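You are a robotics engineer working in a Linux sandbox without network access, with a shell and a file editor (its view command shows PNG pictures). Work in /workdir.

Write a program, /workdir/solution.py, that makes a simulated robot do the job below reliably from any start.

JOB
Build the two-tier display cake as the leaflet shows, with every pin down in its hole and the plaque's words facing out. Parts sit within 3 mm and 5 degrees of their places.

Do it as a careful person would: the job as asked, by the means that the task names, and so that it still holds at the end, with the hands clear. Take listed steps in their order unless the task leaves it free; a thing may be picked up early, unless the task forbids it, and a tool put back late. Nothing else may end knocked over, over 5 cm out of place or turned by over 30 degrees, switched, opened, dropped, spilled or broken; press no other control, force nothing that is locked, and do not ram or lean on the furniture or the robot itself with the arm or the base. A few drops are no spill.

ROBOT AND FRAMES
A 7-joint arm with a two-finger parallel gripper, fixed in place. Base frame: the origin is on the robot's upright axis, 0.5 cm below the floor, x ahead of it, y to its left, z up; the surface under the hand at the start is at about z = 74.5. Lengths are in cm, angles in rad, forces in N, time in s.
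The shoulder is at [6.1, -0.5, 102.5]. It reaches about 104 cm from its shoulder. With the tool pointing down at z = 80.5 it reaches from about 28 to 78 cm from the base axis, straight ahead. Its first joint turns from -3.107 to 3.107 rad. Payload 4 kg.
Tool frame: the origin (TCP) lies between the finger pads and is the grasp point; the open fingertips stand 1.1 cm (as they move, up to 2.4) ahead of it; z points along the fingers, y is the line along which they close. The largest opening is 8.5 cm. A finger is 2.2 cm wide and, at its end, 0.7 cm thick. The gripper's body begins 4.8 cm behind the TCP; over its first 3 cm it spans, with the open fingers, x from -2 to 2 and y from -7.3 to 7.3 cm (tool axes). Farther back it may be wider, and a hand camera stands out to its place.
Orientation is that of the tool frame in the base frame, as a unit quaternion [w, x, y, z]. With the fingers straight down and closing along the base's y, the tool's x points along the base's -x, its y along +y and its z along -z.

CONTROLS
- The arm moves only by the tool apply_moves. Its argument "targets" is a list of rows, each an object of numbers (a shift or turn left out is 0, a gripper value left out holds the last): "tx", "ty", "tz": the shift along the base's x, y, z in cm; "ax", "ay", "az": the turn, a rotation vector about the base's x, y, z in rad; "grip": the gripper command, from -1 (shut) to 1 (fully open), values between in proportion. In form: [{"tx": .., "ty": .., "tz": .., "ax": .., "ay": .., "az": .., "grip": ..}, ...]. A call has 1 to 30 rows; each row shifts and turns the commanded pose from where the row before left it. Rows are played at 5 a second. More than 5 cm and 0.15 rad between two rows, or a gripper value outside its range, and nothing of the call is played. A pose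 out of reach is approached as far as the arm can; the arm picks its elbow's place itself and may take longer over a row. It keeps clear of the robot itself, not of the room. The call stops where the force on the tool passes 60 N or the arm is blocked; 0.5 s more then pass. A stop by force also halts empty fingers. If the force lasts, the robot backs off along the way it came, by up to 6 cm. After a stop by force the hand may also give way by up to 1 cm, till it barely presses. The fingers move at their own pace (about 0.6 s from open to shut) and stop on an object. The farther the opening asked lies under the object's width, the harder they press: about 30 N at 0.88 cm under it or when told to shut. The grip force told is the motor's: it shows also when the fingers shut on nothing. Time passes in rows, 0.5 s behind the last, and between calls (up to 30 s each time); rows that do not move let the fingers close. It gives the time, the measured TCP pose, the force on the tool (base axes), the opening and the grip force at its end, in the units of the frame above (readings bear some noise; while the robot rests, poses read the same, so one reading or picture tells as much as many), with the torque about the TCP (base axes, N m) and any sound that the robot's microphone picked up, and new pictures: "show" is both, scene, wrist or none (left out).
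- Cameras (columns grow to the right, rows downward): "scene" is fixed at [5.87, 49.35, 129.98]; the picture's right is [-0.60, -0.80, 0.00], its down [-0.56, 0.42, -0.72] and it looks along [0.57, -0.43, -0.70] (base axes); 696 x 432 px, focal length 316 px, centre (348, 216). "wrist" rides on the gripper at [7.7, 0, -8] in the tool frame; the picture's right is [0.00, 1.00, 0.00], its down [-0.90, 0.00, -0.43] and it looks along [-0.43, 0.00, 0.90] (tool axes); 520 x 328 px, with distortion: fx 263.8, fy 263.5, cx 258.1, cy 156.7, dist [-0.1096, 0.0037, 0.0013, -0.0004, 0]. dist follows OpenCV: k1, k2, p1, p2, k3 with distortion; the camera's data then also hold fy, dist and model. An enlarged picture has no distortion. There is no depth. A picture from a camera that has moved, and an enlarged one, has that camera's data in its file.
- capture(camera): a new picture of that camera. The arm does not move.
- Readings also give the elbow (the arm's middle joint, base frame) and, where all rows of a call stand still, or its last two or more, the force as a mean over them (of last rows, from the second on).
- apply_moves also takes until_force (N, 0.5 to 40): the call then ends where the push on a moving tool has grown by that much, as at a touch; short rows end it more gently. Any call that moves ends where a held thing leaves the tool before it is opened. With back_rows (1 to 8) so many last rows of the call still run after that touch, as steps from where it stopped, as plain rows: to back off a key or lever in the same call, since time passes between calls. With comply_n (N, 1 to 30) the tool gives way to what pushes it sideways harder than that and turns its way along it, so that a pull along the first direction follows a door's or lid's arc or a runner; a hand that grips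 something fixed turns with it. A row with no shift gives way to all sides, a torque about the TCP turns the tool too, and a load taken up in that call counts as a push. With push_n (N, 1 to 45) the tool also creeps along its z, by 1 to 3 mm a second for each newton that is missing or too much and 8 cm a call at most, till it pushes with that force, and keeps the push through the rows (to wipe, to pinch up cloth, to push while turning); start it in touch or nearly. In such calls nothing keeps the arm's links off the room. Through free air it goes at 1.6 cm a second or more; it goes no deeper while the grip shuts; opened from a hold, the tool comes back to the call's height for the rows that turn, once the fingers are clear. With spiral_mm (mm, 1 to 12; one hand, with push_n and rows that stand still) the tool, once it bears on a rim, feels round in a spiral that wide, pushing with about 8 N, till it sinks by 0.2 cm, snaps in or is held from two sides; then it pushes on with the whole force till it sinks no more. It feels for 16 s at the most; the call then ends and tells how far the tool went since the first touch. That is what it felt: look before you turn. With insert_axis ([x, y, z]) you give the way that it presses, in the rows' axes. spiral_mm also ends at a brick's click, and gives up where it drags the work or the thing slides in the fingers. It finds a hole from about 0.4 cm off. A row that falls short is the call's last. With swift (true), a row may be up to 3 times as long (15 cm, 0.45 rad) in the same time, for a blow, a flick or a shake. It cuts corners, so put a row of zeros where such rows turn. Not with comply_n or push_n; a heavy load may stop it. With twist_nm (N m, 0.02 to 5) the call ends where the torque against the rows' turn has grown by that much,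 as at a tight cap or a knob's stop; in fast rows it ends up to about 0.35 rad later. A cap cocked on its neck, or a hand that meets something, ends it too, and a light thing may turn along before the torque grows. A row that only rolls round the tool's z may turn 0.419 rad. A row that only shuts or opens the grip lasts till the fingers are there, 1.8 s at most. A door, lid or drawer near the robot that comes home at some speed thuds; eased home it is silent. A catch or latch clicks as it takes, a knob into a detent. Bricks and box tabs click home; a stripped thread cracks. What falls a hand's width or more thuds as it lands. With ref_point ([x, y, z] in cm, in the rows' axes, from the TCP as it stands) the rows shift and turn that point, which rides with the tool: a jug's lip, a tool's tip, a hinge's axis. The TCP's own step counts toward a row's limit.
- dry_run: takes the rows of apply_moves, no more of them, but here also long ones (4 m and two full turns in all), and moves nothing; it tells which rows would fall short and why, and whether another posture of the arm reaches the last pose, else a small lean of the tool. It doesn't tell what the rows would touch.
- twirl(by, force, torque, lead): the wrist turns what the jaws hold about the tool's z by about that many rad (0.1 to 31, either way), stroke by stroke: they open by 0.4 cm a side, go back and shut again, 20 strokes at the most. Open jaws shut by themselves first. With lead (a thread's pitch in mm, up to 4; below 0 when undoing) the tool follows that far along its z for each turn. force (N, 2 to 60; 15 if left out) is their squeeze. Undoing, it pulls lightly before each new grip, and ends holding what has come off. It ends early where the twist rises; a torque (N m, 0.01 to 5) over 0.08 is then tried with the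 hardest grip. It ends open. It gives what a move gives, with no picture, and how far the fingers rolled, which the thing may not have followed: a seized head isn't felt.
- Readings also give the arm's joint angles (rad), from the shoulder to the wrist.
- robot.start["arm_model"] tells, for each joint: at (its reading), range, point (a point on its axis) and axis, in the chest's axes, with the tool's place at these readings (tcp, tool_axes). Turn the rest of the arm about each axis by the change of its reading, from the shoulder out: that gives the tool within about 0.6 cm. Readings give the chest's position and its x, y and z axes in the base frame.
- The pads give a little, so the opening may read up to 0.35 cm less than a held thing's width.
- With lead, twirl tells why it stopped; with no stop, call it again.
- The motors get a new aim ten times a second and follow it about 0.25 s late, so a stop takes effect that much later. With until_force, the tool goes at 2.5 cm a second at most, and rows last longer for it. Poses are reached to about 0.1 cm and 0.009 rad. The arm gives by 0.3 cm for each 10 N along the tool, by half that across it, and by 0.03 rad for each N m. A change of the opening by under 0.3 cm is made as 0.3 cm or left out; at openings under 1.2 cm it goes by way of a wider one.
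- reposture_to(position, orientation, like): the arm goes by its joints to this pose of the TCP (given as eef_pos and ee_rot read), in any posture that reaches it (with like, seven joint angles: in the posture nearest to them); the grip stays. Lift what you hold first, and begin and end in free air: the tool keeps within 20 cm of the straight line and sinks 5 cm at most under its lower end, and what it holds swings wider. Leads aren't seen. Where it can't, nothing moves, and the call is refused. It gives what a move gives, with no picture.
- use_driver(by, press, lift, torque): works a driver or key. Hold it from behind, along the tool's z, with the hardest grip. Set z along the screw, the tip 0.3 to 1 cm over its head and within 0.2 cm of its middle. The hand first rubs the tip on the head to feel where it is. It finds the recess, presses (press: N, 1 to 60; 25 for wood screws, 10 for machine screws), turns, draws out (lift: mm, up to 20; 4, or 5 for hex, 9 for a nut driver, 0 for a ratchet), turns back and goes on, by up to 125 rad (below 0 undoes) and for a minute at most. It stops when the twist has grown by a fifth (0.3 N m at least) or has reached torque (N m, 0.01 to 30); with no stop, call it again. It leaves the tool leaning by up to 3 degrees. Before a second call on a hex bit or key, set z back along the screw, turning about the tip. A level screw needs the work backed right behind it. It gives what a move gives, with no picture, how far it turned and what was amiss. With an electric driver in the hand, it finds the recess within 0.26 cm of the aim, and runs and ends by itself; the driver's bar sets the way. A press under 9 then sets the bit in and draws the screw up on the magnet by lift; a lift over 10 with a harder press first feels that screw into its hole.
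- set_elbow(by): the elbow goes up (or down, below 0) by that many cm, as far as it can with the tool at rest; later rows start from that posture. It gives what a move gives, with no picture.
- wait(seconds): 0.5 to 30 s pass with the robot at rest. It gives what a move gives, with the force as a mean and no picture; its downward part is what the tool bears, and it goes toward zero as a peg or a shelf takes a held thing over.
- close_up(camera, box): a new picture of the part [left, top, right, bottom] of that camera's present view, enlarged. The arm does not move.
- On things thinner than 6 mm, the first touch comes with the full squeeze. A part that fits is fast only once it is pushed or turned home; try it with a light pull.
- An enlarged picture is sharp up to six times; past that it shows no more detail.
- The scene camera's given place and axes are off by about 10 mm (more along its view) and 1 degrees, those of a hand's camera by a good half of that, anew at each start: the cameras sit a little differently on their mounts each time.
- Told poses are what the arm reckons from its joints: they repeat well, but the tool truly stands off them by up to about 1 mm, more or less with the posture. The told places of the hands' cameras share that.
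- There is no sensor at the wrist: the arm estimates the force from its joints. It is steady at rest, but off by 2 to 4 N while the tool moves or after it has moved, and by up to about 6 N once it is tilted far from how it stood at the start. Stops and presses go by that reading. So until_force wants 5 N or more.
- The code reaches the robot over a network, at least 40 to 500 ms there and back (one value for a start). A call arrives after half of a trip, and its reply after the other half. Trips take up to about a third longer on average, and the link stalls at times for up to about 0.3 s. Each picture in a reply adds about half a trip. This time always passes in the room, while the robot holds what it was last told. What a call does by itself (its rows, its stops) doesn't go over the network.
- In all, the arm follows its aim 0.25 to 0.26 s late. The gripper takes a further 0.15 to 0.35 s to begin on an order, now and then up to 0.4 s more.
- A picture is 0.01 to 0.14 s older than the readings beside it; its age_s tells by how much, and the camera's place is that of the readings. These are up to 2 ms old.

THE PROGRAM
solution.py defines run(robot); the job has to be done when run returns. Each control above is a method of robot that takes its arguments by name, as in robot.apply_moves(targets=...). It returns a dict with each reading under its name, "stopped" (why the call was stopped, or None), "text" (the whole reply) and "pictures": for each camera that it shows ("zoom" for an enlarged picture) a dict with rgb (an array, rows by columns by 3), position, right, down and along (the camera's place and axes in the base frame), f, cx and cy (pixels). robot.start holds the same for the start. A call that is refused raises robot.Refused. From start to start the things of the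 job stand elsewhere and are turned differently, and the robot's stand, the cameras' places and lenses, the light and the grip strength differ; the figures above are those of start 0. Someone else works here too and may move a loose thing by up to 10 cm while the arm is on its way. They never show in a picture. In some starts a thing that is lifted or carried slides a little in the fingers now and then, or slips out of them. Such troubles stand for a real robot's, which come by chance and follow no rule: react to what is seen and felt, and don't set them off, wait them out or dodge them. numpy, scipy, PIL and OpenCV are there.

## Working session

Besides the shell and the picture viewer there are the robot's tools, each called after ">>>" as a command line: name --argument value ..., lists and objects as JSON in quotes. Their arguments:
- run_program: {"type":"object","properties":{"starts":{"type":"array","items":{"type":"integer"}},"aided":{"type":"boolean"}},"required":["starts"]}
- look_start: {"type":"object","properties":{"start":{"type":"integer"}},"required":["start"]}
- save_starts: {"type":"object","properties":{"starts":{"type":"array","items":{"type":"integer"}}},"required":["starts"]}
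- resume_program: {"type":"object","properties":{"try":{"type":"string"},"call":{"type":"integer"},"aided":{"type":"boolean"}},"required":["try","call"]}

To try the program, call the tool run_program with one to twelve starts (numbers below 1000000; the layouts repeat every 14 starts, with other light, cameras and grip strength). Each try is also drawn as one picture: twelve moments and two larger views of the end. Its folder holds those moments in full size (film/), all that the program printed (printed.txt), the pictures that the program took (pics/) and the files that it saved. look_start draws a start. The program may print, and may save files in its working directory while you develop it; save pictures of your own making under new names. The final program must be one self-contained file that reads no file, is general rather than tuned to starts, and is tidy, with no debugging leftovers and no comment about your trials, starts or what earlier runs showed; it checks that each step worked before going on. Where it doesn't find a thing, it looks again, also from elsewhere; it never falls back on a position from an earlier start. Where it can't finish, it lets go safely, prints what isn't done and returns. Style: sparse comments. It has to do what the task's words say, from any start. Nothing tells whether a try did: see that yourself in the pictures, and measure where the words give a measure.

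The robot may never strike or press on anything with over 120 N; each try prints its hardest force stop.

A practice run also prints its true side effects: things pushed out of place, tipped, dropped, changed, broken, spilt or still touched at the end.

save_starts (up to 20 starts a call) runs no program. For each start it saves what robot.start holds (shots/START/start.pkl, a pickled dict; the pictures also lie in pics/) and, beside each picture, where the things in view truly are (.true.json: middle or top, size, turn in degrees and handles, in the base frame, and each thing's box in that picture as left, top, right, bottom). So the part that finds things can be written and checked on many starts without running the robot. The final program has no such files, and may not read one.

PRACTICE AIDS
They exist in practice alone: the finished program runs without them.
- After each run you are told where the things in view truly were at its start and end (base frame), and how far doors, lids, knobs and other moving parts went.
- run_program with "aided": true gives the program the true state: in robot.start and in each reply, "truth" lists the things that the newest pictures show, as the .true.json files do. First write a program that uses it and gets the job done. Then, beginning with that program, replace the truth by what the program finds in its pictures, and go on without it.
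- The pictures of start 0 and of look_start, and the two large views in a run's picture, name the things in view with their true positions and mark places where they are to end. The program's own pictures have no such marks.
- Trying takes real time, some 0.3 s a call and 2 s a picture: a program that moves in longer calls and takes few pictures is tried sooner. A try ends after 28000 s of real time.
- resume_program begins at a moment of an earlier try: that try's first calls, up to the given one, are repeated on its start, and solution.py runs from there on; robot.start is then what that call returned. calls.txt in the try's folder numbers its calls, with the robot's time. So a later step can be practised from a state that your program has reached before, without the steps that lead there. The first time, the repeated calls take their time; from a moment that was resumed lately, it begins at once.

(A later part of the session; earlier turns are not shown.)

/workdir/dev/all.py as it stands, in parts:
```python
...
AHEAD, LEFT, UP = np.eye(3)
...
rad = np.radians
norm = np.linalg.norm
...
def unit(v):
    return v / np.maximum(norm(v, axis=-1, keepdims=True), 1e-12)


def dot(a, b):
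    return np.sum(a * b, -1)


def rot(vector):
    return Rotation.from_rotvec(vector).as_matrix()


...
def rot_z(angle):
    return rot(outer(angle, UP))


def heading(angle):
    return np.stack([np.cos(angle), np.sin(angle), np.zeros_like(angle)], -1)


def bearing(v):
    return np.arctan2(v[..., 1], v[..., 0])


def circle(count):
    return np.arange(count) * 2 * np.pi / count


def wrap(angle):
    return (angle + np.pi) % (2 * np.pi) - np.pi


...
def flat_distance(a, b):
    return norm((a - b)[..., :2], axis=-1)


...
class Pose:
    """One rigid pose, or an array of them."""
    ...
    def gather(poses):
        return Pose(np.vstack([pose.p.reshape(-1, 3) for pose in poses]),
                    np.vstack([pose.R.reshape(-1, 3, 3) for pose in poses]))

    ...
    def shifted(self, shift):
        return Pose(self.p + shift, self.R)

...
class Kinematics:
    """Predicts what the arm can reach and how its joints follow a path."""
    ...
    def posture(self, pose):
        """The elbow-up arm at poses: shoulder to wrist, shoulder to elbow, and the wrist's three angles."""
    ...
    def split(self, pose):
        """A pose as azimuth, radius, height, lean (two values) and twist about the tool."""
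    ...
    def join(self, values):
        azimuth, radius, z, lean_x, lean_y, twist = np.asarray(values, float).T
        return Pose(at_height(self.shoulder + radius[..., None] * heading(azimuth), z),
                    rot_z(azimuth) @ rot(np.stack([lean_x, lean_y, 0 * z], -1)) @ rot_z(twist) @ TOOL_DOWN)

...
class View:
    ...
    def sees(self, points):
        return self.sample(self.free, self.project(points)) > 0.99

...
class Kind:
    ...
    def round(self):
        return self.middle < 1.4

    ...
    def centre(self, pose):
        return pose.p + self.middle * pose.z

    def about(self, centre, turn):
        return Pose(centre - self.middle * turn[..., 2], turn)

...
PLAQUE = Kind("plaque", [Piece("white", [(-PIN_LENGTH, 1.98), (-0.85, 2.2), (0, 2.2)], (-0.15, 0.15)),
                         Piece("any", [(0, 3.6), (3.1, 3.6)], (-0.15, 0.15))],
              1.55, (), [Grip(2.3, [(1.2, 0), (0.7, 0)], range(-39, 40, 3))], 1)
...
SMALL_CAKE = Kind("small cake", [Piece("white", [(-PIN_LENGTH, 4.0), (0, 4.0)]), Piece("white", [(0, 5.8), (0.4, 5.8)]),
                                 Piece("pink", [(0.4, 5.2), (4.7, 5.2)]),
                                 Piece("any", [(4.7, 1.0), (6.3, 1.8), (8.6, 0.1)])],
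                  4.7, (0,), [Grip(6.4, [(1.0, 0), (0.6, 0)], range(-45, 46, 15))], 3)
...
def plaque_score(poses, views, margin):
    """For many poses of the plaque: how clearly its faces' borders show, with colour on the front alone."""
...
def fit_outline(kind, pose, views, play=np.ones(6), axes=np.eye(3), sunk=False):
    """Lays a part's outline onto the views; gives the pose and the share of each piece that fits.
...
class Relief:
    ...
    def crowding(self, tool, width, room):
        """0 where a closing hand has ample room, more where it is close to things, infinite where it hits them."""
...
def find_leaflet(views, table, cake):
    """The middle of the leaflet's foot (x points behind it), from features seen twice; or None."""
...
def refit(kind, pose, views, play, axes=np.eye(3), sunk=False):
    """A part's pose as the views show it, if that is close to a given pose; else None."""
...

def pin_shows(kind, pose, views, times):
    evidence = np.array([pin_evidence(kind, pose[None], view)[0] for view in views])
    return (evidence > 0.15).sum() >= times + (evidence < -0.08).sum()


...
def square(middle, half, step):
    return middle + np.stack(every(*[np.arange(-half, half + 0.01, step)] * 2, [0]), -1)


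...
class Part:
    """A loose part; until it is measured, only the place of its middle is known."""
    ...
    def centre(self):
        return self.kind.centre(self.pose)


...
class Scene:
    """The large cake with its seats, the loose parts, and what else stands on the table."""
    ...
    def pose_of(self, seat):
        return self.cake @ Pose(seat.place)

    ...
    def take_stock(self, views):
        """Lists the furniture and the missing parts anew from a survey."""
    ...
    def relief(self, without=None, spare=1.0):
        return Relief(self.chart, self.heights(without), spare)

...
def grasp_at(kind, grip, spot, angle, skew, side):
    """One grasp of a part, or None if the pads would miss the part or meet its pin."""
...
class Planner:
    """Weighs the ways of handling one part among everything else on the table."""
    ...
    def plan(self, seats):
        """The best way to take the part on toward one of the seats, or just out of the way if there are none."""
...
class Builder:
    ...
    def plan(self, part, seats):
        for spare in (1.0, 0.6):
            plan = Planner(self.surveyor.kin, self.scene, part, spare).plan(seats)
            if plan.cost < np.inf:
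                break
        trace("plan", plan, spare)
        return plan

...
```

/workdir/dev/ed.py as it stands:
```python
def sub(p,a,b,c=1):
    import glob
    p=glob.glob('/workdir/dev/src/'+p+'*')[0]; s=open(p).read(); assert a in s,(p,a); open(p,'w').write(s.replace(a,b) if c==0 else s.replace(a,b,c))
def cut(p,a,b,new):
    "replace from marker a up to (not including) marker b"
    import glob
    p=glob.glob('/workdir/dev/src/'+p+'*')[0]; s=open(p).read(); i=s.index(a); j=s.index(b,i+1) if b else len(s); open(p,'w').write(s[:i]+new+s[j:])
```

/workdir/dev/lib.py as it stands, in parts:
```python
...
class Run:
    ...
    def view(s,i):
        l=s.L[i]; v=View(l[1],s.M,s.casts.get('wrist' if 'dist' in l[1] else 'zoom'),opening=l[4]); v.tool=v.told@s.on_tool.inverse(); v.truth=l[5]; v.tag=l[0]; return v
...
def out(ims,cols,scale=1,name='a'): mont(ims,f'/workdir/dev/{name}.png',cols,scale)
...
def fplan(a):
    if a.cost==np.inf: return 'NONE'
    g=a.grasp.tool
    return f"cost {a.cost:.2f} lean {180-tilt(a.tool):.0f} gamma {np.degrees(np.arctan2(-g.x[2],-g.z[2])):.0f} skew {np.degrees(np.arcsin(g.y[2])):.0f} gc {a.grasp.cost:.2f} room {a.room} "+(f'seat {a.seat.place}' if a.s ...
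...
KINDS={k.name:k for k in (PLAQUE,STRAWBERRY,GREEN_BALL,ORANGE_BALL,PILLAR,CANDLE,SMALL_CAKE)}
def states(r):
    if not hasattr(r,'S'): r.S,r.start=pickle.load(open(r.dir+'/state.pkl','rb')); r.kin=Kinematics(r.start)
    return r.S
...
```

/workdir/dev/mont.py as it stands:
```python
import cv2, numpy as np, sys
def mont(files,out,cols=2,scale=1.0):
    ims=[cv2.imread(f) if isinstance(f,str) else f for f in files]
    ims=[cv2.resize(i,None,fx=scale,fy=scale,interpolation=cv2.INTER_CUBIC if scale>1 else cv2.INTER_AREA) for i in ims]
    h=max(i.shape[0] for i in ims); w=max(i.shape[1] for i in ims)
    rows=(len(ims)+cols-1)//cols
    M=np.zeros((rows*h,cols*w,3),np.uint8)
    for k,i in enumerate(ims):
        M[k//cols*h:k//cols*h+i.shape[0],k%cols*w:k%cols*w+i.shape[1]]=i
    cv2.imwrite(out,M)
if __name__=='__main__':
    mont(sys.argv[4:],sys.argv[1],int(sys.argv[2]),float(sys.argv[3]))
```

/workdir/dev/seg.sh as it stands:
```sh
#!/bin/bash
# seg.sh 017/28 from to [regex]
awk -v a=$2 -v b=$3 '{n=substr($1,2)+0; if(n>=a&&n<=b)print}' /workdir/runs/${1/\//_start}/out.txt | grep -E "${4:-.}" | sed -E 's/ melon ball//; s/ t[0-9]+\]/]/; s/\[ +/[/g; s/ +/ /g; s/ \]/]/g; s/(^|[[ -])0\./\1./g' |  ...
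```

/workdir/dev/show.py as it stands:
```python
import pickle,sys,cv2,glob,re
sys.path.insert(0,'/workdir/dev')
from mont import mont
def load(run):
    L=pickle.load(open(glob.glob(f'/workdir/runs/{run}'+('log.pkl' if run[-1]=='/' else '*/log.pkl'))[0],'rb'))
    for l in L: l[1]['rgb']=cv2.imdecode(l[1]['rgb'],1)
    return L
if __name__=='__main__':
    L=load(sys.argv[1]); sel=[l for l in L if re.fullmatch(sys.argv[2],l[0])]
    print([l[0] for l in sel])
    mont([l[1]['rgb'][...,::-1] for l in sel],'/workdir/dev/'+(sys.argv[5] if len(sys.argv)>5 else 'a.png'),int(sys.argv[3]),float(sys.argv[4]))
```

```bash
cd /workdir && cat > dev/mkscenes.py <<'E'
from lib import *
OUT={}
for d in sorted(glob.glob('/workdir/runs/013*')+glob.glob('/workdir/runs/014*')):
    r=Run(os.path.basename(d))
    if len(r.L)<16 or not hasattr(r,'cake'): print('skip',d); continue
    V=[r.view(i) for i in range(2,16)]
    T=[t for v in V for t in v.truth or [] if 'large' in t['name']][0]
    yaw=rad(T.get('turn',T.get('yaw'))-90); cs=r.cake@Pose(R=rot_z(circle(3))); cake=cs[np.argmax(cs.x@heading(yaw))]
    sc=Scene(cake,find_leaflet(V,r.table,r.cake.p)); sc.take_stock(V)
    p=[p for p in sc.loose if p.kind is PLAQUE][0]
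    W=[v for v in V if v.sees(p.centre[None])[0]]
    g=Pose.gather([PLAQUE.about(square(p.centre, 2.0, 0.25)[:, None], rot_z(circle(60)))])
    p.pose=g[plaque_score(g,W,.25).argmax()]; p.measured=True
    OUT[int(d[-2:])]=dict(cake=(cake.p,cake.R),leaflet=(sc.leaflet.p,sc.leaflet.R),maps=[cv2.imencode('.png',(m*8.).astype(np.uint8))[1] for m in(sc.racks,sc.furniture,sc.bare)],top=sc.known_top,loose=[(q.kind.name,(q.pose.p,q.pose.R),q.measured) for q in sc.loose])
    print(d[-2:],p.pose.p,np.degrees(bearing(p.pose.x)),len(W))
pickle.dump(OUT,open('/workdir/dev/scenes.pkl','wb'))
E
python3 dev/mkscenes.py; cat >> dev/lib.py <<'E'
def layout(n):
    d=pickle.load(open('/workdir/dev/scenes.pkl','rb'))[n]; sc=Scene(Pose(*d['cake']),Pose(*d['leaflet']))
    sc.racks,sc.furniture,b=[cv2.imdecode(x,0)/8. for x in d['maps']]; sc.bare=b>0; sc.known_top=d['top']
    sc.loose=[Part(KINDS[k],Pose(*p),me) for k,p,me in d['loose']]; return sc
def KIN():
    return Kinematics(pickle.load(open('/workdir/runs/018_start36/state.pkl','rb'))[1])
E
```

```text
28 [ 61.34 -14.36  76.08] -174.00000000000003 4
29 [ 25.92 -67.38  76.19] 119.99999999999999 7
skip /workdir/runs/013_start30
31 [ 72.34 -14.25  77.36] -168.00000000000003 8
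32 [63.71 11.52 75.58] -156.00000000000003 5
33 [58.26 22.88 75.45] -156.00000000000003 4
34 [68.07 21.94 77.18] -174.00000000000003 6
35 [73.16 25.22 76.15] -132.00000000000003 8
36 [80.42 20.   75.43] -96.00000000000004 6
37 [ 53.64 -21.88  76.94] 168.0 5
38 [ 66.08 -21.57  77.07] -156.00000000000003 5
39 [61.79 -2.18 76.13] 6.000000000000001 5
40 [69.3  13.67 76.31] -174.00000000000003 5
41 [ 66.46 -15.32  75.94] -144.0 7
```

```bash
cd /workdir && cat > dev/t1.py <<'E'
from lib import *
kin=KIN()
def parts(pose):
    span, elbow, forearm_roll, bend, hand_roll = kin.posture(pose); length = norm(span, axis=-1)
    return np.array([(kin.upper + kin.fore - 1.0 - length) / 15, (length - 27) / 15,(dot(elbow, heading(bearing(span))) - 4) / 15, bend - 0.3, kin.limits[5, 1] - 0.1 - bend,2.3 - forearm_roll, 2.75 - abs(hand_roll), 2.2 - abs(bearing(span))])
N='FNEsBfhA'
for n in [int(a) for a in sys.argv[1:]]:
    sc=layout(n); part=[p for p in sc.loose if p.kind is PLAQUE][0]
    ang=np.arange(-60,61,10); G=Pose.gather([grasp_at(PLAQUE,PLAQUE.grips[0],(.7,0),a,0,0)[0] for a in rad(ang)]); rel=sc.relief(part,.6); print(n,ang,fplan(Planner(kin,sc,part).plan(sc.seats[:1])))
    if len(sys.argv)>5: continue
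    for P,H in ((part.pose,(0,2.5)),(sc.pose_of(sc.seats[0]),(0,7.5))):
        print(P.p,'r',flat_distance(P.p,kin.shoulder).round(1),'x vs radial',np.degrees(wrap(bearing(P.x)-bearing(P.p-kin.shoulder))).round())
        for T in (P@G,P@G@Pose(R=rot_z(np.pi))):
            for h in H:
                s=parts(T.shifted(h*UP)); print('  ',h,' '.join(f'{N[i]}{v:+.2f}' for i,v in zip(s.argmin(0),s.min(0))))
            print('   crowd',rel.crowding(T,7.2,.8))
E
python3 dev/t1.py 28 29 31 32 33 34 35 36 37 38 39 40 41 | cut -c1-3,56-; python3 dev/t1.py 34 36 39
```

```text
28 ] cost 0.44 lean 3 gamma 3 skew 0 gc 0.00 room 1.3 seat [10.8  0.  -5.6]
29 ] cost 1.20 lean 6 gamma -6 skew 0 gc 0.00 room 1.3 seat [10.8  0.  -5.6]
31 ] cost 0.47 lean 3 gamma -3 skew 0 gc 0.00 room 1.3 seat [10.8  0.  -5.6]
32 ] cost 0.41 lean 3 gamma -3 skew 0 gc 0.00 room 1.3 seat [10.8  0.  -5.6]
33 ] cost 0.42 lean 0 gamma -0 skew 0 gc 0.00 room 1.3 seat [10.8  0.  -5.6]
34 ] NONE
35 ] NONE
36 ] NONE
37 ] cost 0.44 lean 3 gamma 3 skew 0 gc 0.00 room 1.3 seat [10.8  0.  -5.6]
38 ] cost 0.41 lean 6 gamma -6 skew 0 gc 0.00 room 1.3 seat [10.8  0.  -5.6]
39 ] cost 1.06 lean 0 gamma -0 skew 0 gc 0.00 room 1.3 seat [10.8  0.  -5.6]
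40 ] cost 0.42 lean 0 gamma -0 skew 0 gc 0.00 room 1.3 seat [10.8  0.  -5.6]
41 ] cost 0.44 lean 3 gamma 3 skew 0 gc 0.00 room 1.3 seat [10.8  0.  -5.6]
34 [-60 -50 -40 -30 -20 -10   0  10  20  30  40  50  60] NONE
[68.07 21.94 77.18] r 65.8 x vs radial 167.0
   0 F-1.37 F-1.15 F-0.89 F-0.60 F-0.28 h-0.18 h-0.16 h-0.10 h+0.04 s-0.06 s-0.04 f-0.30 f-0.40
   2.5 F-1.36 F-1.15 F-0.90 F-0.61 F-0.30 h-0.17 h-0.16 h-0.10 h+0.02 s-0.02 s-0.06 f-0.25 f-0.38
   crowd [0.   0.   0.   0.   0.   0.   0.   0.06 0.19 0.36 0.54  inf  inf]
   0 F-1.37 F-1.15 F-0.89 F-0.60 F-0.28 F+0.05 F+0.41 s+0.54 s+0.22 s-0.06 s-0.04 f-0.30 f-0.40
   2.5 F-1.36 F-1.15 F-0.90 F-0.61 F-0.30 F+0.03 F+0.38 s+0.60 s+0.27 s-0.02 s-0.06 f-0.25 f-0.38
   crowd [0.28 0.   0.   0.   0.   0.   0.   0.06 0.19 0.36 0.54  inf  inf]
[54.49 58.59 77.03] r 76.1 x vs radial -15.0
   0 f-0.24 s+0.07 s-0.05 s+0.17 F+0.44 F+0.09 F-0.27 F-0.62 F-0.96 F-1.27 F-1.56 F-1.82 F-2.04
   7.5 f-0.11 s+0.01 s+0.04 s+0.32 F+0.36 F+0.00 F-0.35 F-0.69 F-1.02 F-1.32 F-1.59 F-1.83 F-2.03
   crowd [ inf  inf  inf  inf  inf 0.64 0.87  inf  inf  inf  inf  inf  inf]
   0 f-0.24 s+0.07 s-0.05 s+0.17 h-0.00 h-0.09 F-0.27 F-0.62 F-0.96 F-1.27 F-1.56 F-1.82 F-2.04
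   7.5 f-0.11 s+0.01 s+0.04 h+0.14 h-0.03 h-0.10 F-0.35 F-0.69 F-1.02 F-1.32 F-1.59 F-1.83 F-2.03
   crowd [ inf  inf  inf  inf  inf 0.64 0.54 0.48 0.98  inf  inf  inf  inf]
36 [-60 -50 -40 -30 -20 -10   0  10  20  30  40  50  60] NONE
[80.42 20.   75.43] r 77.1 x vs radial -111.0
   0 F-1.24 F-1.09 F-0.93 F-0.78 F-0.62 F-0.46 F-0.32 F-0.20 F-0.10 F-0.03 F+0.01 F+0.03 F+0.00
   2.5 F-1.23 F-1.09 F-0.94 F-0.78 F-0.63 F-0.48 F-0.34 F-0.22 F-0.12 F-0.04 F+0.01 F+0.03 F+0.02
   crowd [ inf 1.   0.84 0.26 0.09 0.   0.   0.   0.   0.   0.   0.   0.28]
   0 F-1.24 F-1.09 F-0.93 F-0.78 F-0.62 F-0.46 F-0.32 F-0.20 F-0.10 F-0.03 F+0.01 F+0.03 F+0.00
   2.5 F-1.23 F-1.09 F-0.94 F-0.78 F-0.63 F-0.48 F-0.34 F-0.22 F-0.12 F-0.04 F+0.01 F+0.03 F+0.02
   crowd [ inf 1.   0.84 0.26 0.09 0.   0.   0.   0.   0.   0.   0.   0.  ]
[41.08 31.31 75.28] r 47.0 x vs radial -169.0
   0 B-0.55 h-0.26 h-0.27 h-0.28 h-0.27 h-0.25 h-0.20 h-0.09 s-0.21 f-0.41 f-0.53 f-0.53 f-0.46
   7.5 B-0.64 h-0.24 h-0.26 h-0.27 h-0.26 h-0.24 h-0.20 h-0.13 s-0.00 s-0.15 f-0.36 f-0.46 f-0.46
   crowd [ inf  inf  inf  inf  inf 0.64 0.54 0.48 0.46 0.   0.   0.   0.33]
   0 B-0.55 B-0.14 B+0.17 B+0.45 B+0.72 s+0.64 s+0.36 s+0.07 s-0.21 f-0.41 f-0.53 f-0.53 f-0.46
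   7.5 B-0.64 B-0.24 B+0.05 B+0.31 B+0.57 s+0.82 s+0.56 s+0.28 s-0.00 s-0.15 f-0.36 f-0.46 f-0.46
   crowd [ inf  inf  inf  inf  inf 0.64 0.54 0.48 0.46 0.   0.   0.   0.  ]
39 [-60 -50 -40 -30 -20 -10   0  10  20  30  40  50  60] cost 1.06 lean 0 gamma -0 skew 0 gc 0.00 room 1.3 seat [10.8  0.  -5.6]
[61.79 -2.18 76.13] r 55.9 x vs radial 8.0
   0 f-0.59 f-0.59 f-0.52 s-0.17 s-0.04 s+0.27 s+0.58 F+0.72 F+0.38 F+0.05 B-0.33 F-0.51 F-0.74
   2.5 f-0.58 f-0.57 f-0.47 s-0.20 s+0.02 s+0.33 s+0.64 F+0.69 F+0.36 B+0.01 B-0.36 F-0.50 F-0.73
   crowd [ inf  inf 0.54 0.36 0.19 0.06 0.   0.06 0.19 0.36 0.54 0.75 0.97]
   0 f-0.59 f-0.59 f-0.52 s-0.17 s-0.04 h-0.19 h-0.25 h-0.27 h-0.28 h-0.28 B-0.33 F-0.51 F-0.74
   2.5 f-0.58 f-0.57 f-0.47 s-0.20 h-0.04 h-0.20 h-0.25 h-0.27 h-0.28 h-0.27 B-0.36 F-0.50 F-0.73
   crowd [ inf  inf  inf 0.54 0.19 0.06 0.   0.06 0.19 0.36 0.54 0.75 0.97]
[51.44 24.44 75.98] r 51.6 x vs radial -105.0
   0 h+0.25 h+0.26 h+0.31 h+0.38 h+0.51 s+0.58 s+0.48 s+0.43 s+0.46 s+0.53 s+0.65 s+0.79 B+0.70
   7.5 B+0.21 h+0.34 h+0.38 h+0.46 h+0.57 h+0.73 s+0.66 s+0.61 s+0.61 s+0.67 s+0.76 B+0.77 B+0.64
   crowd [ inf  inf  inf  inf  inf 0.64 0.54 0.48 0.46 0.02  inf  inf  inf]
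   0 B+0.28 B+0.45 B+0.61 B+0.77 s+0.71 s+0.58 s+0.48 s+0.43 s+0.46 s+0.53 h+0.36 h+0.21 h+0.11
   7.5 B+0.21 B+0.35 B+0.50 B+0.64 B+0.77 s+0.75 s+0.66 s+0.61 s+0.61 s+0.67 h+0.50 h+0.34 h+0.22
   crowd [ inf  inf  inf  inf  inf 0.64 0.54 0.48 0.46 0.   0.17 1.   1.  ]
```

```bash
cd /workdir && for d in runs/01[5678]_*; do echo "$d: grips $(grep -c gripped $d/out.txt) slips: $(awk '/gripped/{n++} /left the tool/{printf "%d ", n}' $d/out.txt)"; done; dev/seg.sh 018/35 0 75 | head -20; dev/seg.sh 018/29 0 2000 'SETBACK|stock|scene' | cut -c1-250
```

```text
runs/015_start28: grips 2 slips: 
runs/015_start30: grips 3 slips: 
runs/015_start33: grips 0 slips: 
runs/016_start28: grips 23 slips: 
runs/016_start30: grips 18 slips: 11 11 
runs/016_start33: grips 24 slips: 
runs/017_start28: grips 29 slips: 
runs/017_start30: grips 19 slips: 14 
runs/017_start33: grips 27 slips: 
runs/017_start35: grips 3 slips: 
runs/018_start29: grips 16 slips: 
runs/018_start30: grips 27 slips: 
runs/018_start31: grips 15 slips: 
runs/018_start32: grips 29 slips: 29 29 
runs/018_start34: grips 5 slips: 
runs/018_start35: grips 27 slips: 
runs/018_start36: grips 2 slips: 
[2 p1] reposture_to [1.1 .57 .03 .92 -.02 1.65 .01]
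[5 p2] set_elbow [1.19 .4 -1.16 1.72 .59 .9 -.5]
[8 p3] set_elbow [1.14 .23 -.55 1.72 .2 .81 -.17]
[35 p16] set_elbow [.34 .53 -.31 1.77 -.84 .69 1.84]
[44 p21] slot [.05 2.59 .07]
[44 p21] scene [47.21 55.42 81.64] 138.6 pilla[39. 29.2 77.5]; orang[20.2 49.9 75.2]; straw[41.2 39.7 75.2]; straw[22.7 52.7 75.2]; orang[35.7 44.9 75.2]; green[9. 58.4 7
[51 p24] measured plaque [73.24 25.12 77.79] tilt .1 3
[51 p24] plan cost 2.26 lean 3 gamma -3 skew 0 gc .00 room 1.3 seat [10.8 . -5.6] .6
[55 p25] last look [.01 -.01 .01]
[57 p25] gripped 7.19 7.2 [.08 .01 -.01]
[59 p26] in hand plaque [73.16 25.13 81.71] tilt .3 [.04 -.01 .04] [.14 -.02 -.12]
[62 p27] in hand plaque [38.55 61.45 90.22] tilt .0 [.05 -. .04] [.08 -.02 -.11]
[63 p28] track 7 7 [-.02 .03 -.02] [. . .01 .01]
[65 p28] felt [.07 .01 .2] True F[1.5 -.8 3.3]
[68 p29] seated False plaque [39.06 62.57 77.57] tilt .0 [.01 . -.29]
[74 p32] measured plaque [39.04 62.61 77.85] tilt .0 3
[41 p21] scene [45.1 -36.45 81.69] 144.1 pilla[25.1 -11.2 74.9]; orang[20.6 -32.7 75.2]; green[41.8 .3 75.2]; green[48.6 -6.7 75.2]; straw[49.8 6.1 75.2]; candl[26.1 -46.
[397 p135] SETBACK a pillar is not where it was seen
[431 p151] stock [45.09 -36.45 81.6] 144.1 pilla[38.3 -34.9 82.6]; candl[26.1 -46.7 78.9]; candl[23.1 -50.4 78.9]; candl[20.3 -53.7 78.9]; candl[10.6 -57.9 78.9]; candl[1
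[439 p155] SETBACK a pillar is not where it was seen
[472 p171] stock [45.08 -36.44 81.61] 144.2 pilla[25.8 -41.9 77.5]; candl[26.1 -46.7 78.9]; candl[23.1 -50.2 78.9]; candl[20.3 -53.7 78.9]; candl[10.6 -57.9 78.9]; candl[
[480 p175] SETBACK a pillar is not where it was seen
```

```bash
cd /workdir && for d in 017_start28 017_start33 018_start30 018_start35 016_start28 016_start33; do echo $d; grep -B1 -E 'seated \w+ candle' runs/$d/out.txt | grep -E 'felt|seated' | sed -E 's/\[[0-9]+ p[0-9]+ t[0-9]+\]//; s/\[ +/[/g; s/ +/ /g; s/candle \[[^]]*\] tilt 0.0//; s/0\././g' | paste - - | cut -c1-150; done; cat dev/x_exp.py | head -40; cat runs/020_start35/printed.txt | cut -c1-160 | head -50
```

```text
017_start28
 felt [.07 .05 .28] True F[-1.4 -1.5 2.2]	 seated True  <true [-.02 .06 -.14] tilt 1> [-.04 -. .25]
 felt [.02 -.07 .24] True F[-1.6 -.8 4.2]	 seated True  <true [-1.12 7.27 -.12] tilt 1> [-.01 -.02 .16]
 felt [.06 -.04 .16] True F[-.6 .3 2. ]	 seated True  <true [.02 .05 -.15] tilt 0> [.05 -.01 .12]
 felt [.09 .01 .17] True F[.1 -2.5 2.9]	 seated True  <true [.55 -3.54 -.16] tilt 0> [.03 -.02 .21]
 felt [-.02 .04 .17] True F[.2 -.9 3.3]	 seated True  <true [2.88 2.35 -.14] tilt 1> [.04 .01 .23]
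 felt [.03 .05 .2 ] True F[1.1 -.7 2.8]	 seated True  <true [6.42 1.05 -.15] tilt 0> [.05 .02 .09]
017_start33
 felt [.02 .07 .33] True F[-1.1 .3 -.6]	 seated True  <true [.05 .01 -.04] tilt 1> [-.01 -.01 .13]
 felt [.05 -.03 .3 ] True F[-3. .7 -.4]	 seated True  <true [-4.22 6.03 -.02] tilt 1> [.01 .01 .15]
 felt [.03 .03 .2 ] True F[-2.3 .2 .6]	 seated True  <true [.06 .05 -.15] tilt 0> [.05 .02 .11]
 felt [.01 -.01 .23] True F[-1.6 1.6 1. ]	 seated True  <true [-5.76 2.69 -.09] tilt 1> [.01 .01 .14]
 felt [.02 .04 .24] True F[-1.9 .2 -.6]	 seated True  <true [-3.67 -.33 -.05] tilt 1> [.01 .02 .08]
 felt [-.03 .03 .23] True F[-1.8 .4 -.8]	 seated True  <true [2.02 -2.93 -.17] tilt 0> [.01 .04 .04]
018_start30
 felt [.08 .01 .25] True F[-.1 -1.4 2.7]	 seated True  <true [4.76 -27.98 -15.25] tilt 0> [. .02 .17]
 felt [-. .02 .27] True F[1. 1.2 1.4]	 seated True  <true [-.18 -23.85 -15.27] tilt 0> [.02 .05 -. ]
 felt [-.03 .05 .19] True F[-.5 1. 2.8]	 seated True  <true [5.89 -21.66 -15.25] tilt 0> [.02 .04 .2 ]
 felt [-.01 -. .21] True F[2.3 -.4 2.5]	 seated True  <true [-.04 .01 .26] tilt 1> [-.05 -.03 .12]
 felt [-.06 -. .23] True F[-1.5 .3 3.4]	 seated True  <true [-.08 .02 .13] tilt 0> [-. -. .14]
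 felt [.03 -.01 .18] True F[-1. .5 1.8]	 seated True  <true [-6.07 -2.1 .19] tilt 0> [.1 -.01 -.03]
018_start35
 felt [.04 -.04 . ] True F[-1.1 -1. 1. ]	 seated False  <true [-.05 -.02 .41] tilt 1> [.01 -.01 .35]
016_start28
016_start33

def trace(*a): pass
def run(robot):
    arm=Arm(robot)
    def tell(tag,pic=True):
        r=robot.wait(seconds=.5); T=robot.capture(camera='wrist').get('truth') if pic else []
        print(tag,r['eef_pos'],np.round(r['ft_force'],1),r['gripper_width'],[(t['name'][:5],t['centre'],t.get('tilt')) for t in T if ('candle' in t['name'] or 'small' in t['name']) and t['centre'][2]>85])
    tell('start')
    for d in (.3,.45,.6,.8,1.0,1.3):
        r=robot.apply_moves(targets=[{'tz':-d/3}]*3); print(r['stopped'],[l for l in r['text'].split('\n') if 'lick' in l or 'ound' in l][:1]); tell(f'down {d}')
    robot.apply_moves(targets=[{'tz':.1}]); tell('up')
    arm.set_opening(1.7); robot.apply_moves(targets=[{'tz':1}]*5); tell('free')
start [49.16, 57.47, 97.09] [-1.5 -1.6 -0.3] 0.79 [('small', [47.1, 55.4, 90.5], 0), ('birth', [49.5, 58.2, 93.9], 1)]
None []
down 0.3 [49.19, 57.5, 97.04] [-1.6 -1.2  3.4] 0.79 [('small', [47.2, 55.5, 90.4], 0), ('birth', [49.6, 58.2, 93.9], 1)]
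None []
down 0.45 [49.22, 57.52, 96.94] [-0.9 -0.7  4.3] 0.79 [('small', [47.2, 55.5, 90.5], 0), ('birth', [49.6, 58.2, 93.7], 2)]
None []
down 0.6 [49.31, 57.56, 96.92] [-0.6 -1.4  9.6] 0.79 [('small', [47.3, 55.6, 90.5], 1), ('birth', [49.7, 58.3, 93.7], 2)]
None []
down 0.8 [49.44, 57.64, 96.87] [-0.5 -2.5 17.7] 0.79 [('small', [47.5, 55.7, 90.5], 3), ('birth', [49.9, 58.4, 93.7], 3)]
None []
down 1.0 [49.65, 57.72, 96.85] [-0.9 -3.7 26.4] 0.79 [('small', [47.8, 55.8, 90.6], 4), ('birth', [50.1, 58.5, 93.7], 3)]
stopped in row 3: the arm was blocked; the commanded pose is now the measured one []
down 1.3 [49.91, 57.98, 96.83] [-0.9 -2.1  0.9] 0.79 [('small', [48.0, 55.9, 90.7], 5), ('birth', [50.4, 58.7, 93.7], 1)]
up [49.91, 57.96, 96.84] [-1.  -1.8 -1. ] 0.79 [('small', [48.0, 55.9, 90.7], 5), ('birth', [50.4, 58.7, 93.7], 1)]
free [49.93, 57.96, 101.82] [-0.6  0.1 -1.9] 1.65 [('small', [47.1, 55.4, 90.4], 0), ('birth', [49.5, 58.0, 93.8], 3)]
```

```bash
cd /workdir && cat dev/t_slide.py dev/odd.py; python3 dev/odd.py 018 | cut -c1-190 | head -40
```

```text
from lib import *
# true place of the held thing in the tool frame at consecutive in-hand pictures
TN={'small cake':'small display'}
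for d in sorted(glob.glob(f'/workdir/runs/{sys.argv[1]}*')):
    r=Run(os.path.basename(d)); S=states(r); last=None
    for s in S:
        if s['tag']=='plan': last=None
        if s['tag']=='in hand':
            k=s['part'][0][0]; tool=Pose(*s['arm'][0]); T=[t for t in r.L[s['pic']][5] or [] if TN.get(k,k) in t['name'] and norm(t['centre']-tool.p)<6]
            if not T: continue
            t=min(T,key=lambda t:norm(t['centre']-tool.p)); c=(t['centre']-tool.p)@tool.R
            if last is not None and norm(c-last)>.2: print(d[-7:],s['n'],k,c-last,'tilt',t['tilt'],tilt(Pose(*s['part'][0][1])))
            last=c
import sys,re,glob,numpy as np
# lines where estimate and truth disagree
for f in sorted(glob.glob(f'/workdir/runs/{sys.argv[1]}*/out.txt')):
    for l in open(f):
        m=re.search(r'tilt ([\d.]+) <true \[([^\]]*)\] tilt (\d+)>',l)
        if m:
            d=np.array(m[2].split(),float)
            if (np.linalg.norm(d)>.3 or abs(float(m[1])-int(m[3]))>4) and np.linalg.norm(d)<2.5 and 'beside' not in l: print(f.split('/')[-2][9:],re.sub(r' +',' ',l.strip().replace(' melon ball',''))[:170])
30 [427 p141 t1004] in hand pillar [33.26 17.48 81.23] tilt 2.1 <true [-0.06 0.14 0.26] tilt 1> [ 0.04 -0.01 0.21] [ 0.15 -1.5 -0.03]
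30 [429 p142 t1009] in hand pillar [42.19 43.25 91.22] tilt 1.3 <true [-0.28 -0.05 0.18] tilt 1> [-0.1 -0. -0.1] [ 0.13 -0.26 -0.02]
35 [602 p192 t1224] in hand candle [ 49.35 58.02 101.89] tilt 0.7 <true [ 0.26 0.18 -0.44] tilt 0> [ 0.02 0.02 -0.49] [-0.07 0.1 -0.04]
35 [613 p198 t1239] in hand candle [ 49.66 58.52 100.59] tilt 0.8 <true [ 0.05 -0.01 0.36] tilt 1> [-0.11 0.01 0.43] [ 0.02 -0.75 0.01]
35 [619 p200 t1250] seated False candle [49.55 58.22 94.44] tilt 0.0 <true [-0.05 -0.02 0.41] tilt 1> [ 0.01 -0.01 0.35]
35 [631 p204 t1267] in hand candle [49.59 58.12 98.36] tilt 1.9 <true [ 0.08 -0.04 0.49] tilt 1> [-0.17 -0. 0.36] [-0.07 0.96 -0.04]
```

```bash
cd /workdir && python3 dev/t_slide.py '01[678]'; dev/seg.sh 018/30 415 436; dev/seg.sh 018/30 500 900 'plan|in hand' | cut -c1-130 | head -24
```

```text
start28 154 strawberry [-0.33  0.05 -0.32] tilt 2 0.5
start28 178 strawberry [-0.35 -0.03 -0.14] tilt 87 86.9
start28 253 green melon ball [-0.11  0.04 -0.21] tilt 3 0.0
start28 444 orange melon ball [-0.16  0.1  -0.27] tilt 2 0.8
start30 479 small cake [ 0.07  0.   -0.38] tilt 0 0.3
start30 429 pillar [ 0.04  0.06 -0.24] tilt 1 1.3
start32 202 strawberry [-0.43 -0.02 -0.24] tilt 1 0.1
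start32 387 green melon ball [-0.24  0.06 -0.18] tilt 1 0.3
[415 p137] seated True orange [36.19 49.33 82.72] tilt .0 <true [-.09 .07 -.07] tilt 0> [.03 .04 -.1]
[419 p139] measured pillar [33.3 17.58 77.44] tilt .5 <true [-.1 .02 .06] tilt 0> 2
[419 p139] plan cost .04 lean 10 gamma 10 skew 0 gc .00 room 1.3 seat [1.8 3.12 .] 1.0
[423 p140] last look [-.05 -.02 .02]
[425 p140] gripped 1.84 2.0 [.07 -.03 .02]
[427 p141] in hand pillar [33.26 17.48 81.23] tilt 2.1 <true [-.06 .14 .26] tilt 1> [.04 -.01 .21] [.15 -1.5 -.03]
[429 p142] in hand pillar [42.19 43.25 91.22] tilt 1.3 <true [-.28 -.05 .18] tilt 1> [-.1 -. -.1] [.13 -.26 -.02]
[430 p143] track 11 11 [-.04 .11 -.11] [.06 .07 .1 .13]
[432 p143] felt [.01 .03 -.24] True F[-.6 .3 2.6]
[435 p144] seated True pillar [42.14 43.38 83.94] tilt .0 <true [-.14 .02 -.14] tilt 0> [.02 .05 -.16]
[504 p167] plan cost .10 lean 10 gamma 10 skew 0 gc .00 room 1.3 seat [-. -3.7 9.7] 1.0
[512 p169] in hand candle [50.43 4.38 83.31] tilt 1.1 <true [-4.55 -.98 -4.16] tilt 0> [.01 .01 -.08] [-.03 .75 .]
[515 p170] in hand candle [41.56 50.3 101.25] tilt .4 <true [4.74 -27.91 -22.1] tilt 0> [. .03 -.05] [-.1 .43 .02]
[525 p174] plan cost .05 lean 10 gamma 10 skew 0 gc .00 room 1.3 seat [-3.2 1.85 9.7] 1.0
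[533 p176] in hand candle [47.41 17.95 83.32] tilt .5 <true [-1.12 4.45 -4.17] tilt 0> [.02 .02 .02] [-.15 -.12 .03]
[535 p177] in hand candle [46.45 46.31 101.37] tilt .6 <true [-.14 -23.9 -22.22] tilt 0> [-. .02 -.02] [-.07 .31 .01]
[547 p182] plan cost .62 lean 0 gamma -0 skew 0 gc .00 room 1.3 seat [3.2 1.85 9.7] 1.0
[555 p184] in hand candle [48.34 13.39 83.29] tilt .3 <true [-2.04 9.01 -4.14] tilt 0> [.02 .01 -.04] [.09 .63 .]
[557 p185] in hand candle [40.43 44.03 101.36] tilt .6 <true [5.87 -21.62 -22.21] tilt 0> [-.01 .02 -.02] [-.04 .1 .]
[567 p189] plan cost .68 lean 0 gamma -0 skew 0 gc .00 room 1.3 seat [. 3.7 9.7] 1.0
[575 p191] in hand candle [46.38 22.35 83.16] tilt .6 <true [-.09 .04 .09] tilt 0> [.06 .01 .04] [-.1 .06 -.]
[577 p192] in hand candle [43.89 43.45 101.36] tilt .5 <true [. .05 -.01] tilt 1> [.03 .02 -.] [-.07 .3 .]
[632 p216] plan cost .68 lean 0 gamma -0 skew 0 gc .00 room 1.3 seat [3.2 -1.85 9.7] 1.0
[641 p218] in hand candle [46.04 3.31 83.25] tilt .8 <true [-.15 -. -.1] tilt 0> [.02 .02 -.01] [-.05 .37 -.]
[643 p219] in hand candle [39.06 47.66 101.7] tilt .3 <true [.03 -.06 -.05] tilt 1> [.02 .01 -.] [-.03 .26 .]
[653 p223] plan cost 1.00 lean 5 gamma -10 skew 0 gc .00 room 1.3 seat [-3.2 -1.85 9.7] 1.0
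[662 p225] in hand candle [49. 8.39 83.15] tilt 9.8 <true [-5.13 35.01 11.48] tilt 1> None None
[664 p226] in hand candle [45.19 49.8 101.49] tilt .2 <true [-1.19 -6.29 -6.84] tilt 1> None None
[670 p228] in hand candle [45.18 49.66 101.36] tilt .3 <true [-1.19 -6.15 -6.71] tilt 1> None None
```

```bash
cd /workdir/dev && python3 - <<'E'
from ed import *
sub('74_','''def pin_shows(''','''def refit_held(kind, pose, view):
    """As refit, for a part between the pads: it may have slid, most likely along its length."""
    along = unit(pose.z - view.tool.y * (pose.z @ view.tool.y))
    axes = np.column_stack([np.cross(view.tool.y, along), view.tool.y, along])
    roll = 0.04 if kind.round or kind is PLAQUE else 0.007
    play = np.array([0.3 if kind is SMALL_CAKE else 0.06, 0.04, 0.3, roll, 0.012, 0.007])
    if kind is SMALL_CAKE:
        return refit(kind, pose, [view], play, axes)
    fits = []
    for shift, handicap in ((0 * UP, 0), (UP, 0.03), (-UP, 0.08), (AHEAD, 0.2), (-AHEAD, 0.2)):
        seen, shares = fit_outline(kind, pose.shifted(axes @ shift * 0.4), [view], play, axes)
        if shares[1:].mean() > 0.4:
            fits.append((shares.mean() - handicap, seen))
    return max(fits, key=lambda fit: fit[0])[1] if fits else None


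def pin_shows(''')
E
cat > t_held.py <<'E'
from lib import *
import re
TN={'strawberry':'wax strawberry','small cake':'small display'}; TMID={'strawberry':.95,'pillar':1.9,'candle':2.15,'small cake':3.7,'plaque':.95}
rows={}
for d in sorted(glob.glob(f'/workdir/runs/{sys.argv[1]}*')):
    r=Run(os.path.basename(d)); S=states(r); lines={int(l[1:].split()[0]):l for l in open(d+'/out.txt') if 'in hand' in l}
    for s in S:
        if s['tag']!='in hand' or not re.search(sys.argv[2],s['part'][0][0]): continue
        k=KINDS[s['part'][0][0]]; seen=Pose(*s['part'][0][1]); v=r.view(s['pic']); m=re.findall(r'\[([^\]]*)\]',lines[s['n']])
        pose=seen
        if 'None' not in lines[s['n']][-12:]:
            dp,dr=(np.array(x.split(),float) for x in m[-2:]); pose=k.about(k.centre(seen)-v.tool.R@dp,rot(-v.tool.R@rad(dr))@seen.R)
        if pose.z[2]<.9: continue
        a=refit_held(k,pose,v); b=refit_held(k,pose.shifted(-.38*pose.z),v)
        A=np.column_stack([np.cross(v.tool.y,UP),v.tool.y,UP]); g=round(np.degrees(np.arcsin(-v.tool.x@pose.z)))
        if a is None or b is None: print(d[-11:],s['n'],k.name,g,'None',a is None,b is None); continue
        c=a.p+a.z*TMID.get(k.name,.7); T=[(t['centre']-c)@A for t in v.truth or [] if TN.get(k.name,k.name) in t['name'] and norm(t['centre']-c)<1.5]
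        rows.setdefault(k.name,[]).append(np.r_[(a.p-pose.p)@A,(b.p-a.p)@A,T[0] if T else [np.nan]*3])
        if norm(a.p-pose.p)>.22 or norm(a.p-b.p)>.15: print(d[-11:],s['n'],k.name[:6],g,rows[k.name][-1])
for k,x in rows.items(): print(k,len(x),np.nanmean(x,0),np.nanstd(x,0))
E
cd .. && time python3 dev/t_held.py '01[78]' 'pillar|candle|plaque' 2>/dev/null
```

```text
017_start28 58 plaque 0 [-0.    0.01  0.06  0.14 -0.   -0.34   nan   nan   nan]
017_start28 665 candle -10 [-0.    0.05 -0.13  0.12  0.01 -0.31  0.03 -0.1   0.13]
017_start28 706 candle -10 [ 0.05  0.08 -0.23  0.02 -0.01 -0.08   nan   nan   nan]
017_start28 724 candle 10 [-0.09  0.02  0.1   0.08 -0.   -0.14   nan   nan   nan]
017_start30 407 pillar 10 [-0.04 -0.01  0.13  0.14  0.01 -0.4   0.04 -0.   -0.15]
017_start33 59 plaque 0 [ 0.02 -0.01  0.05  0.16  0.04 -0.37   nan   nan   nan]
018_start29 57 plaque -6 [-0.04  0.01 -0.01  0.16 -0.02 -0.44   nan   nan   nan]
018_start30 62 plaque -6 [-0.02  0.01 -0.36 -0.    0.    0.     nan   nan   nan]
018_start30 427 pillar 10 [ 0.12 -0.02 -0.3   0.01 -0.   -0.01 -0.2  -0.06  0.35]
018_start30 662 candle -10 [-0.4   0.01  0.6   0.51 -0.   -0.92   nan   nan   nan]
018_start30 664 candle -10 None True False
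018_start30 670 candle -10 [-0.32  0.03  0.64  0.66 -0.03 -1.46   nan   nan   nan]
018_start31 58 plaque -6 [ 0.01  0.02  0.07  0.14 -0.   -0.37   nan   nan   nan]
018_start32 58 plaque -3 [-0.   -0.01  0.02  0.14 -0.   -0.36   nan   nan   nan]
018_start32 60 plaque -3 [ 0.   -0.01  0.03  0.15  0.03 -0.39   nan   nan   nan]
018_start35 62 plaque -3 [-0.03  0.   -0.08  0.15 -0.03 -0.39   nan   nan   nan]
018_start35 514 pillar 10 [ 0.04  0.05 -0.06  0.13  0.01 -0.34 -0.19  0.04  0.04]
018_start35 600 candle -30 [-0.09  0.    0.05  0.01 -0.01 -0.26 -0.05  0.05 -0.15]
018_start35 602 candle -30 [ 0.19 -0.01 -0.39  0.01 -0.    0.01 -0.23  0.01  0.38]
018_start35 631 candle -30 [-0.05  0.02 -0.22 -0.   -0.    0.01 -0.06  0.07  0.31]
018_start35 633 candle -30 [-0.07  0.01  0.01  0.01 -0.   -0.23 -0.06  0.07 -0.  ]
plaque 17 [-0.01 -0.   -0.01  0.06  0.   -0.16   nan   nan   nan] [0.02 0.01 0.1  0.07 0.02 0.19  nan  nan  nan]
pillar 44 [ 0.07  0.01 -0.03  0.01  0.   -0.03 -0.1  -0.02  0.06] [0.05 0.03 0.08 0.03 0.   0.08 0.06 0.05 0.08]
candle 42 [-0.04  0.02  0.03  0.04 -0.   -0.1  -0.   -0.01  0.06] [0.09 0.01 0.17 0.12 0.01 0.26 0.09 0.05 0.14]
real	0m21.385s
user	0m21.393s
sys	0m0.204s
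```

```bash
cd /workdir && cat dev/t_st.py | head -12; python3 dev/t_st.py 4 330 018/30:62,427,662,577 018/35:514,602,68 017/28:665 && echo ok; dev/seg.sh 018/30 578 700 'seated|felt|SETB|measured|gripped|last|plan' | cut -c1-140
```

```text
from lib import *
# t_st.py cols crop run:call[,call] ...  overlays of the part in the state at a call on its pictures
ims=[]
for a in sys.argv[3:]:
    n,cs=a.split(':'); r=Run(n.replace('/','_start')); S=states(r)
    for c in cs.split(','):
        s=[x for x in S if x['n']<=int(c) and x['part']][-1]; k=KINDS[s['part'][0][0]]; p=Pose(*s['part'][0][1])
        for i in range(s['pic']-(s['tag']=='measured'),s['pic']+1): ims.append(overlay(k,p,r.view(i),crop=int(sys.argv[2]) or None))
out(ims,int(sys.argv[1]),1)
ok
[580 p193] felt [-.01 -. .21] True F[2.3 -.4 2.5]
[583 p194] seated True candle [43.94 43.49 94.39] tilt .0 <true [-.04 .01 .26] tilt 1> [-.05 -.03 .12]
[592 p198] SETBACK a candle is not where it was seen
[632 p216] measured candle [45.97 3.36 79.24] tilt .2 <true [-.07 .04 -.09] tilt 0> 2
[632 p216] plan cost .68 lean 0 gamma -0 skew 0 gc .00 room 1.3 seat [3.2 -1.85 9.7] 1.0
[637 p217] last look [.02 .01 -.]
[639 p217] gripped .8 .7 [.02 -.03 .05]
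[646 p220] felt [-.06 -. .23] True F[-1.5 .3 3.4]
[649 p221] seated True candle [39.18 47.68 94.42] tilt .0 <true [-.08 .02 .13] tilt 0> [-. -. .14]
[653 p223] measured candle [48.94 8.32 79.15] tilt 9.7 <true [-5.06 35.08 15.49] tilt 1> 2
[653 p223] plan cost 1.00 lean 5 gamma -10 skew 0 gc .00 room 1.3 seat [-3.2 -1.85 9.7] 1.0
[658 p224] last look [-.06 .03 -.01]
[660 p224] gripped .8 .7 [-.01 -.01 .03]
[667 p227] felt [.06 .03 1.45] True F[-.1 .9 1.1]
[673 p229] felt [.03 -.01 .18] True F[-1. .5 1.8]
[676 p230] seated True candle [45.17 49.7 94.36] tilt .0 <true [-6.07 -2.1 .19] tilt 0> [.1 -.01 -.03]
```

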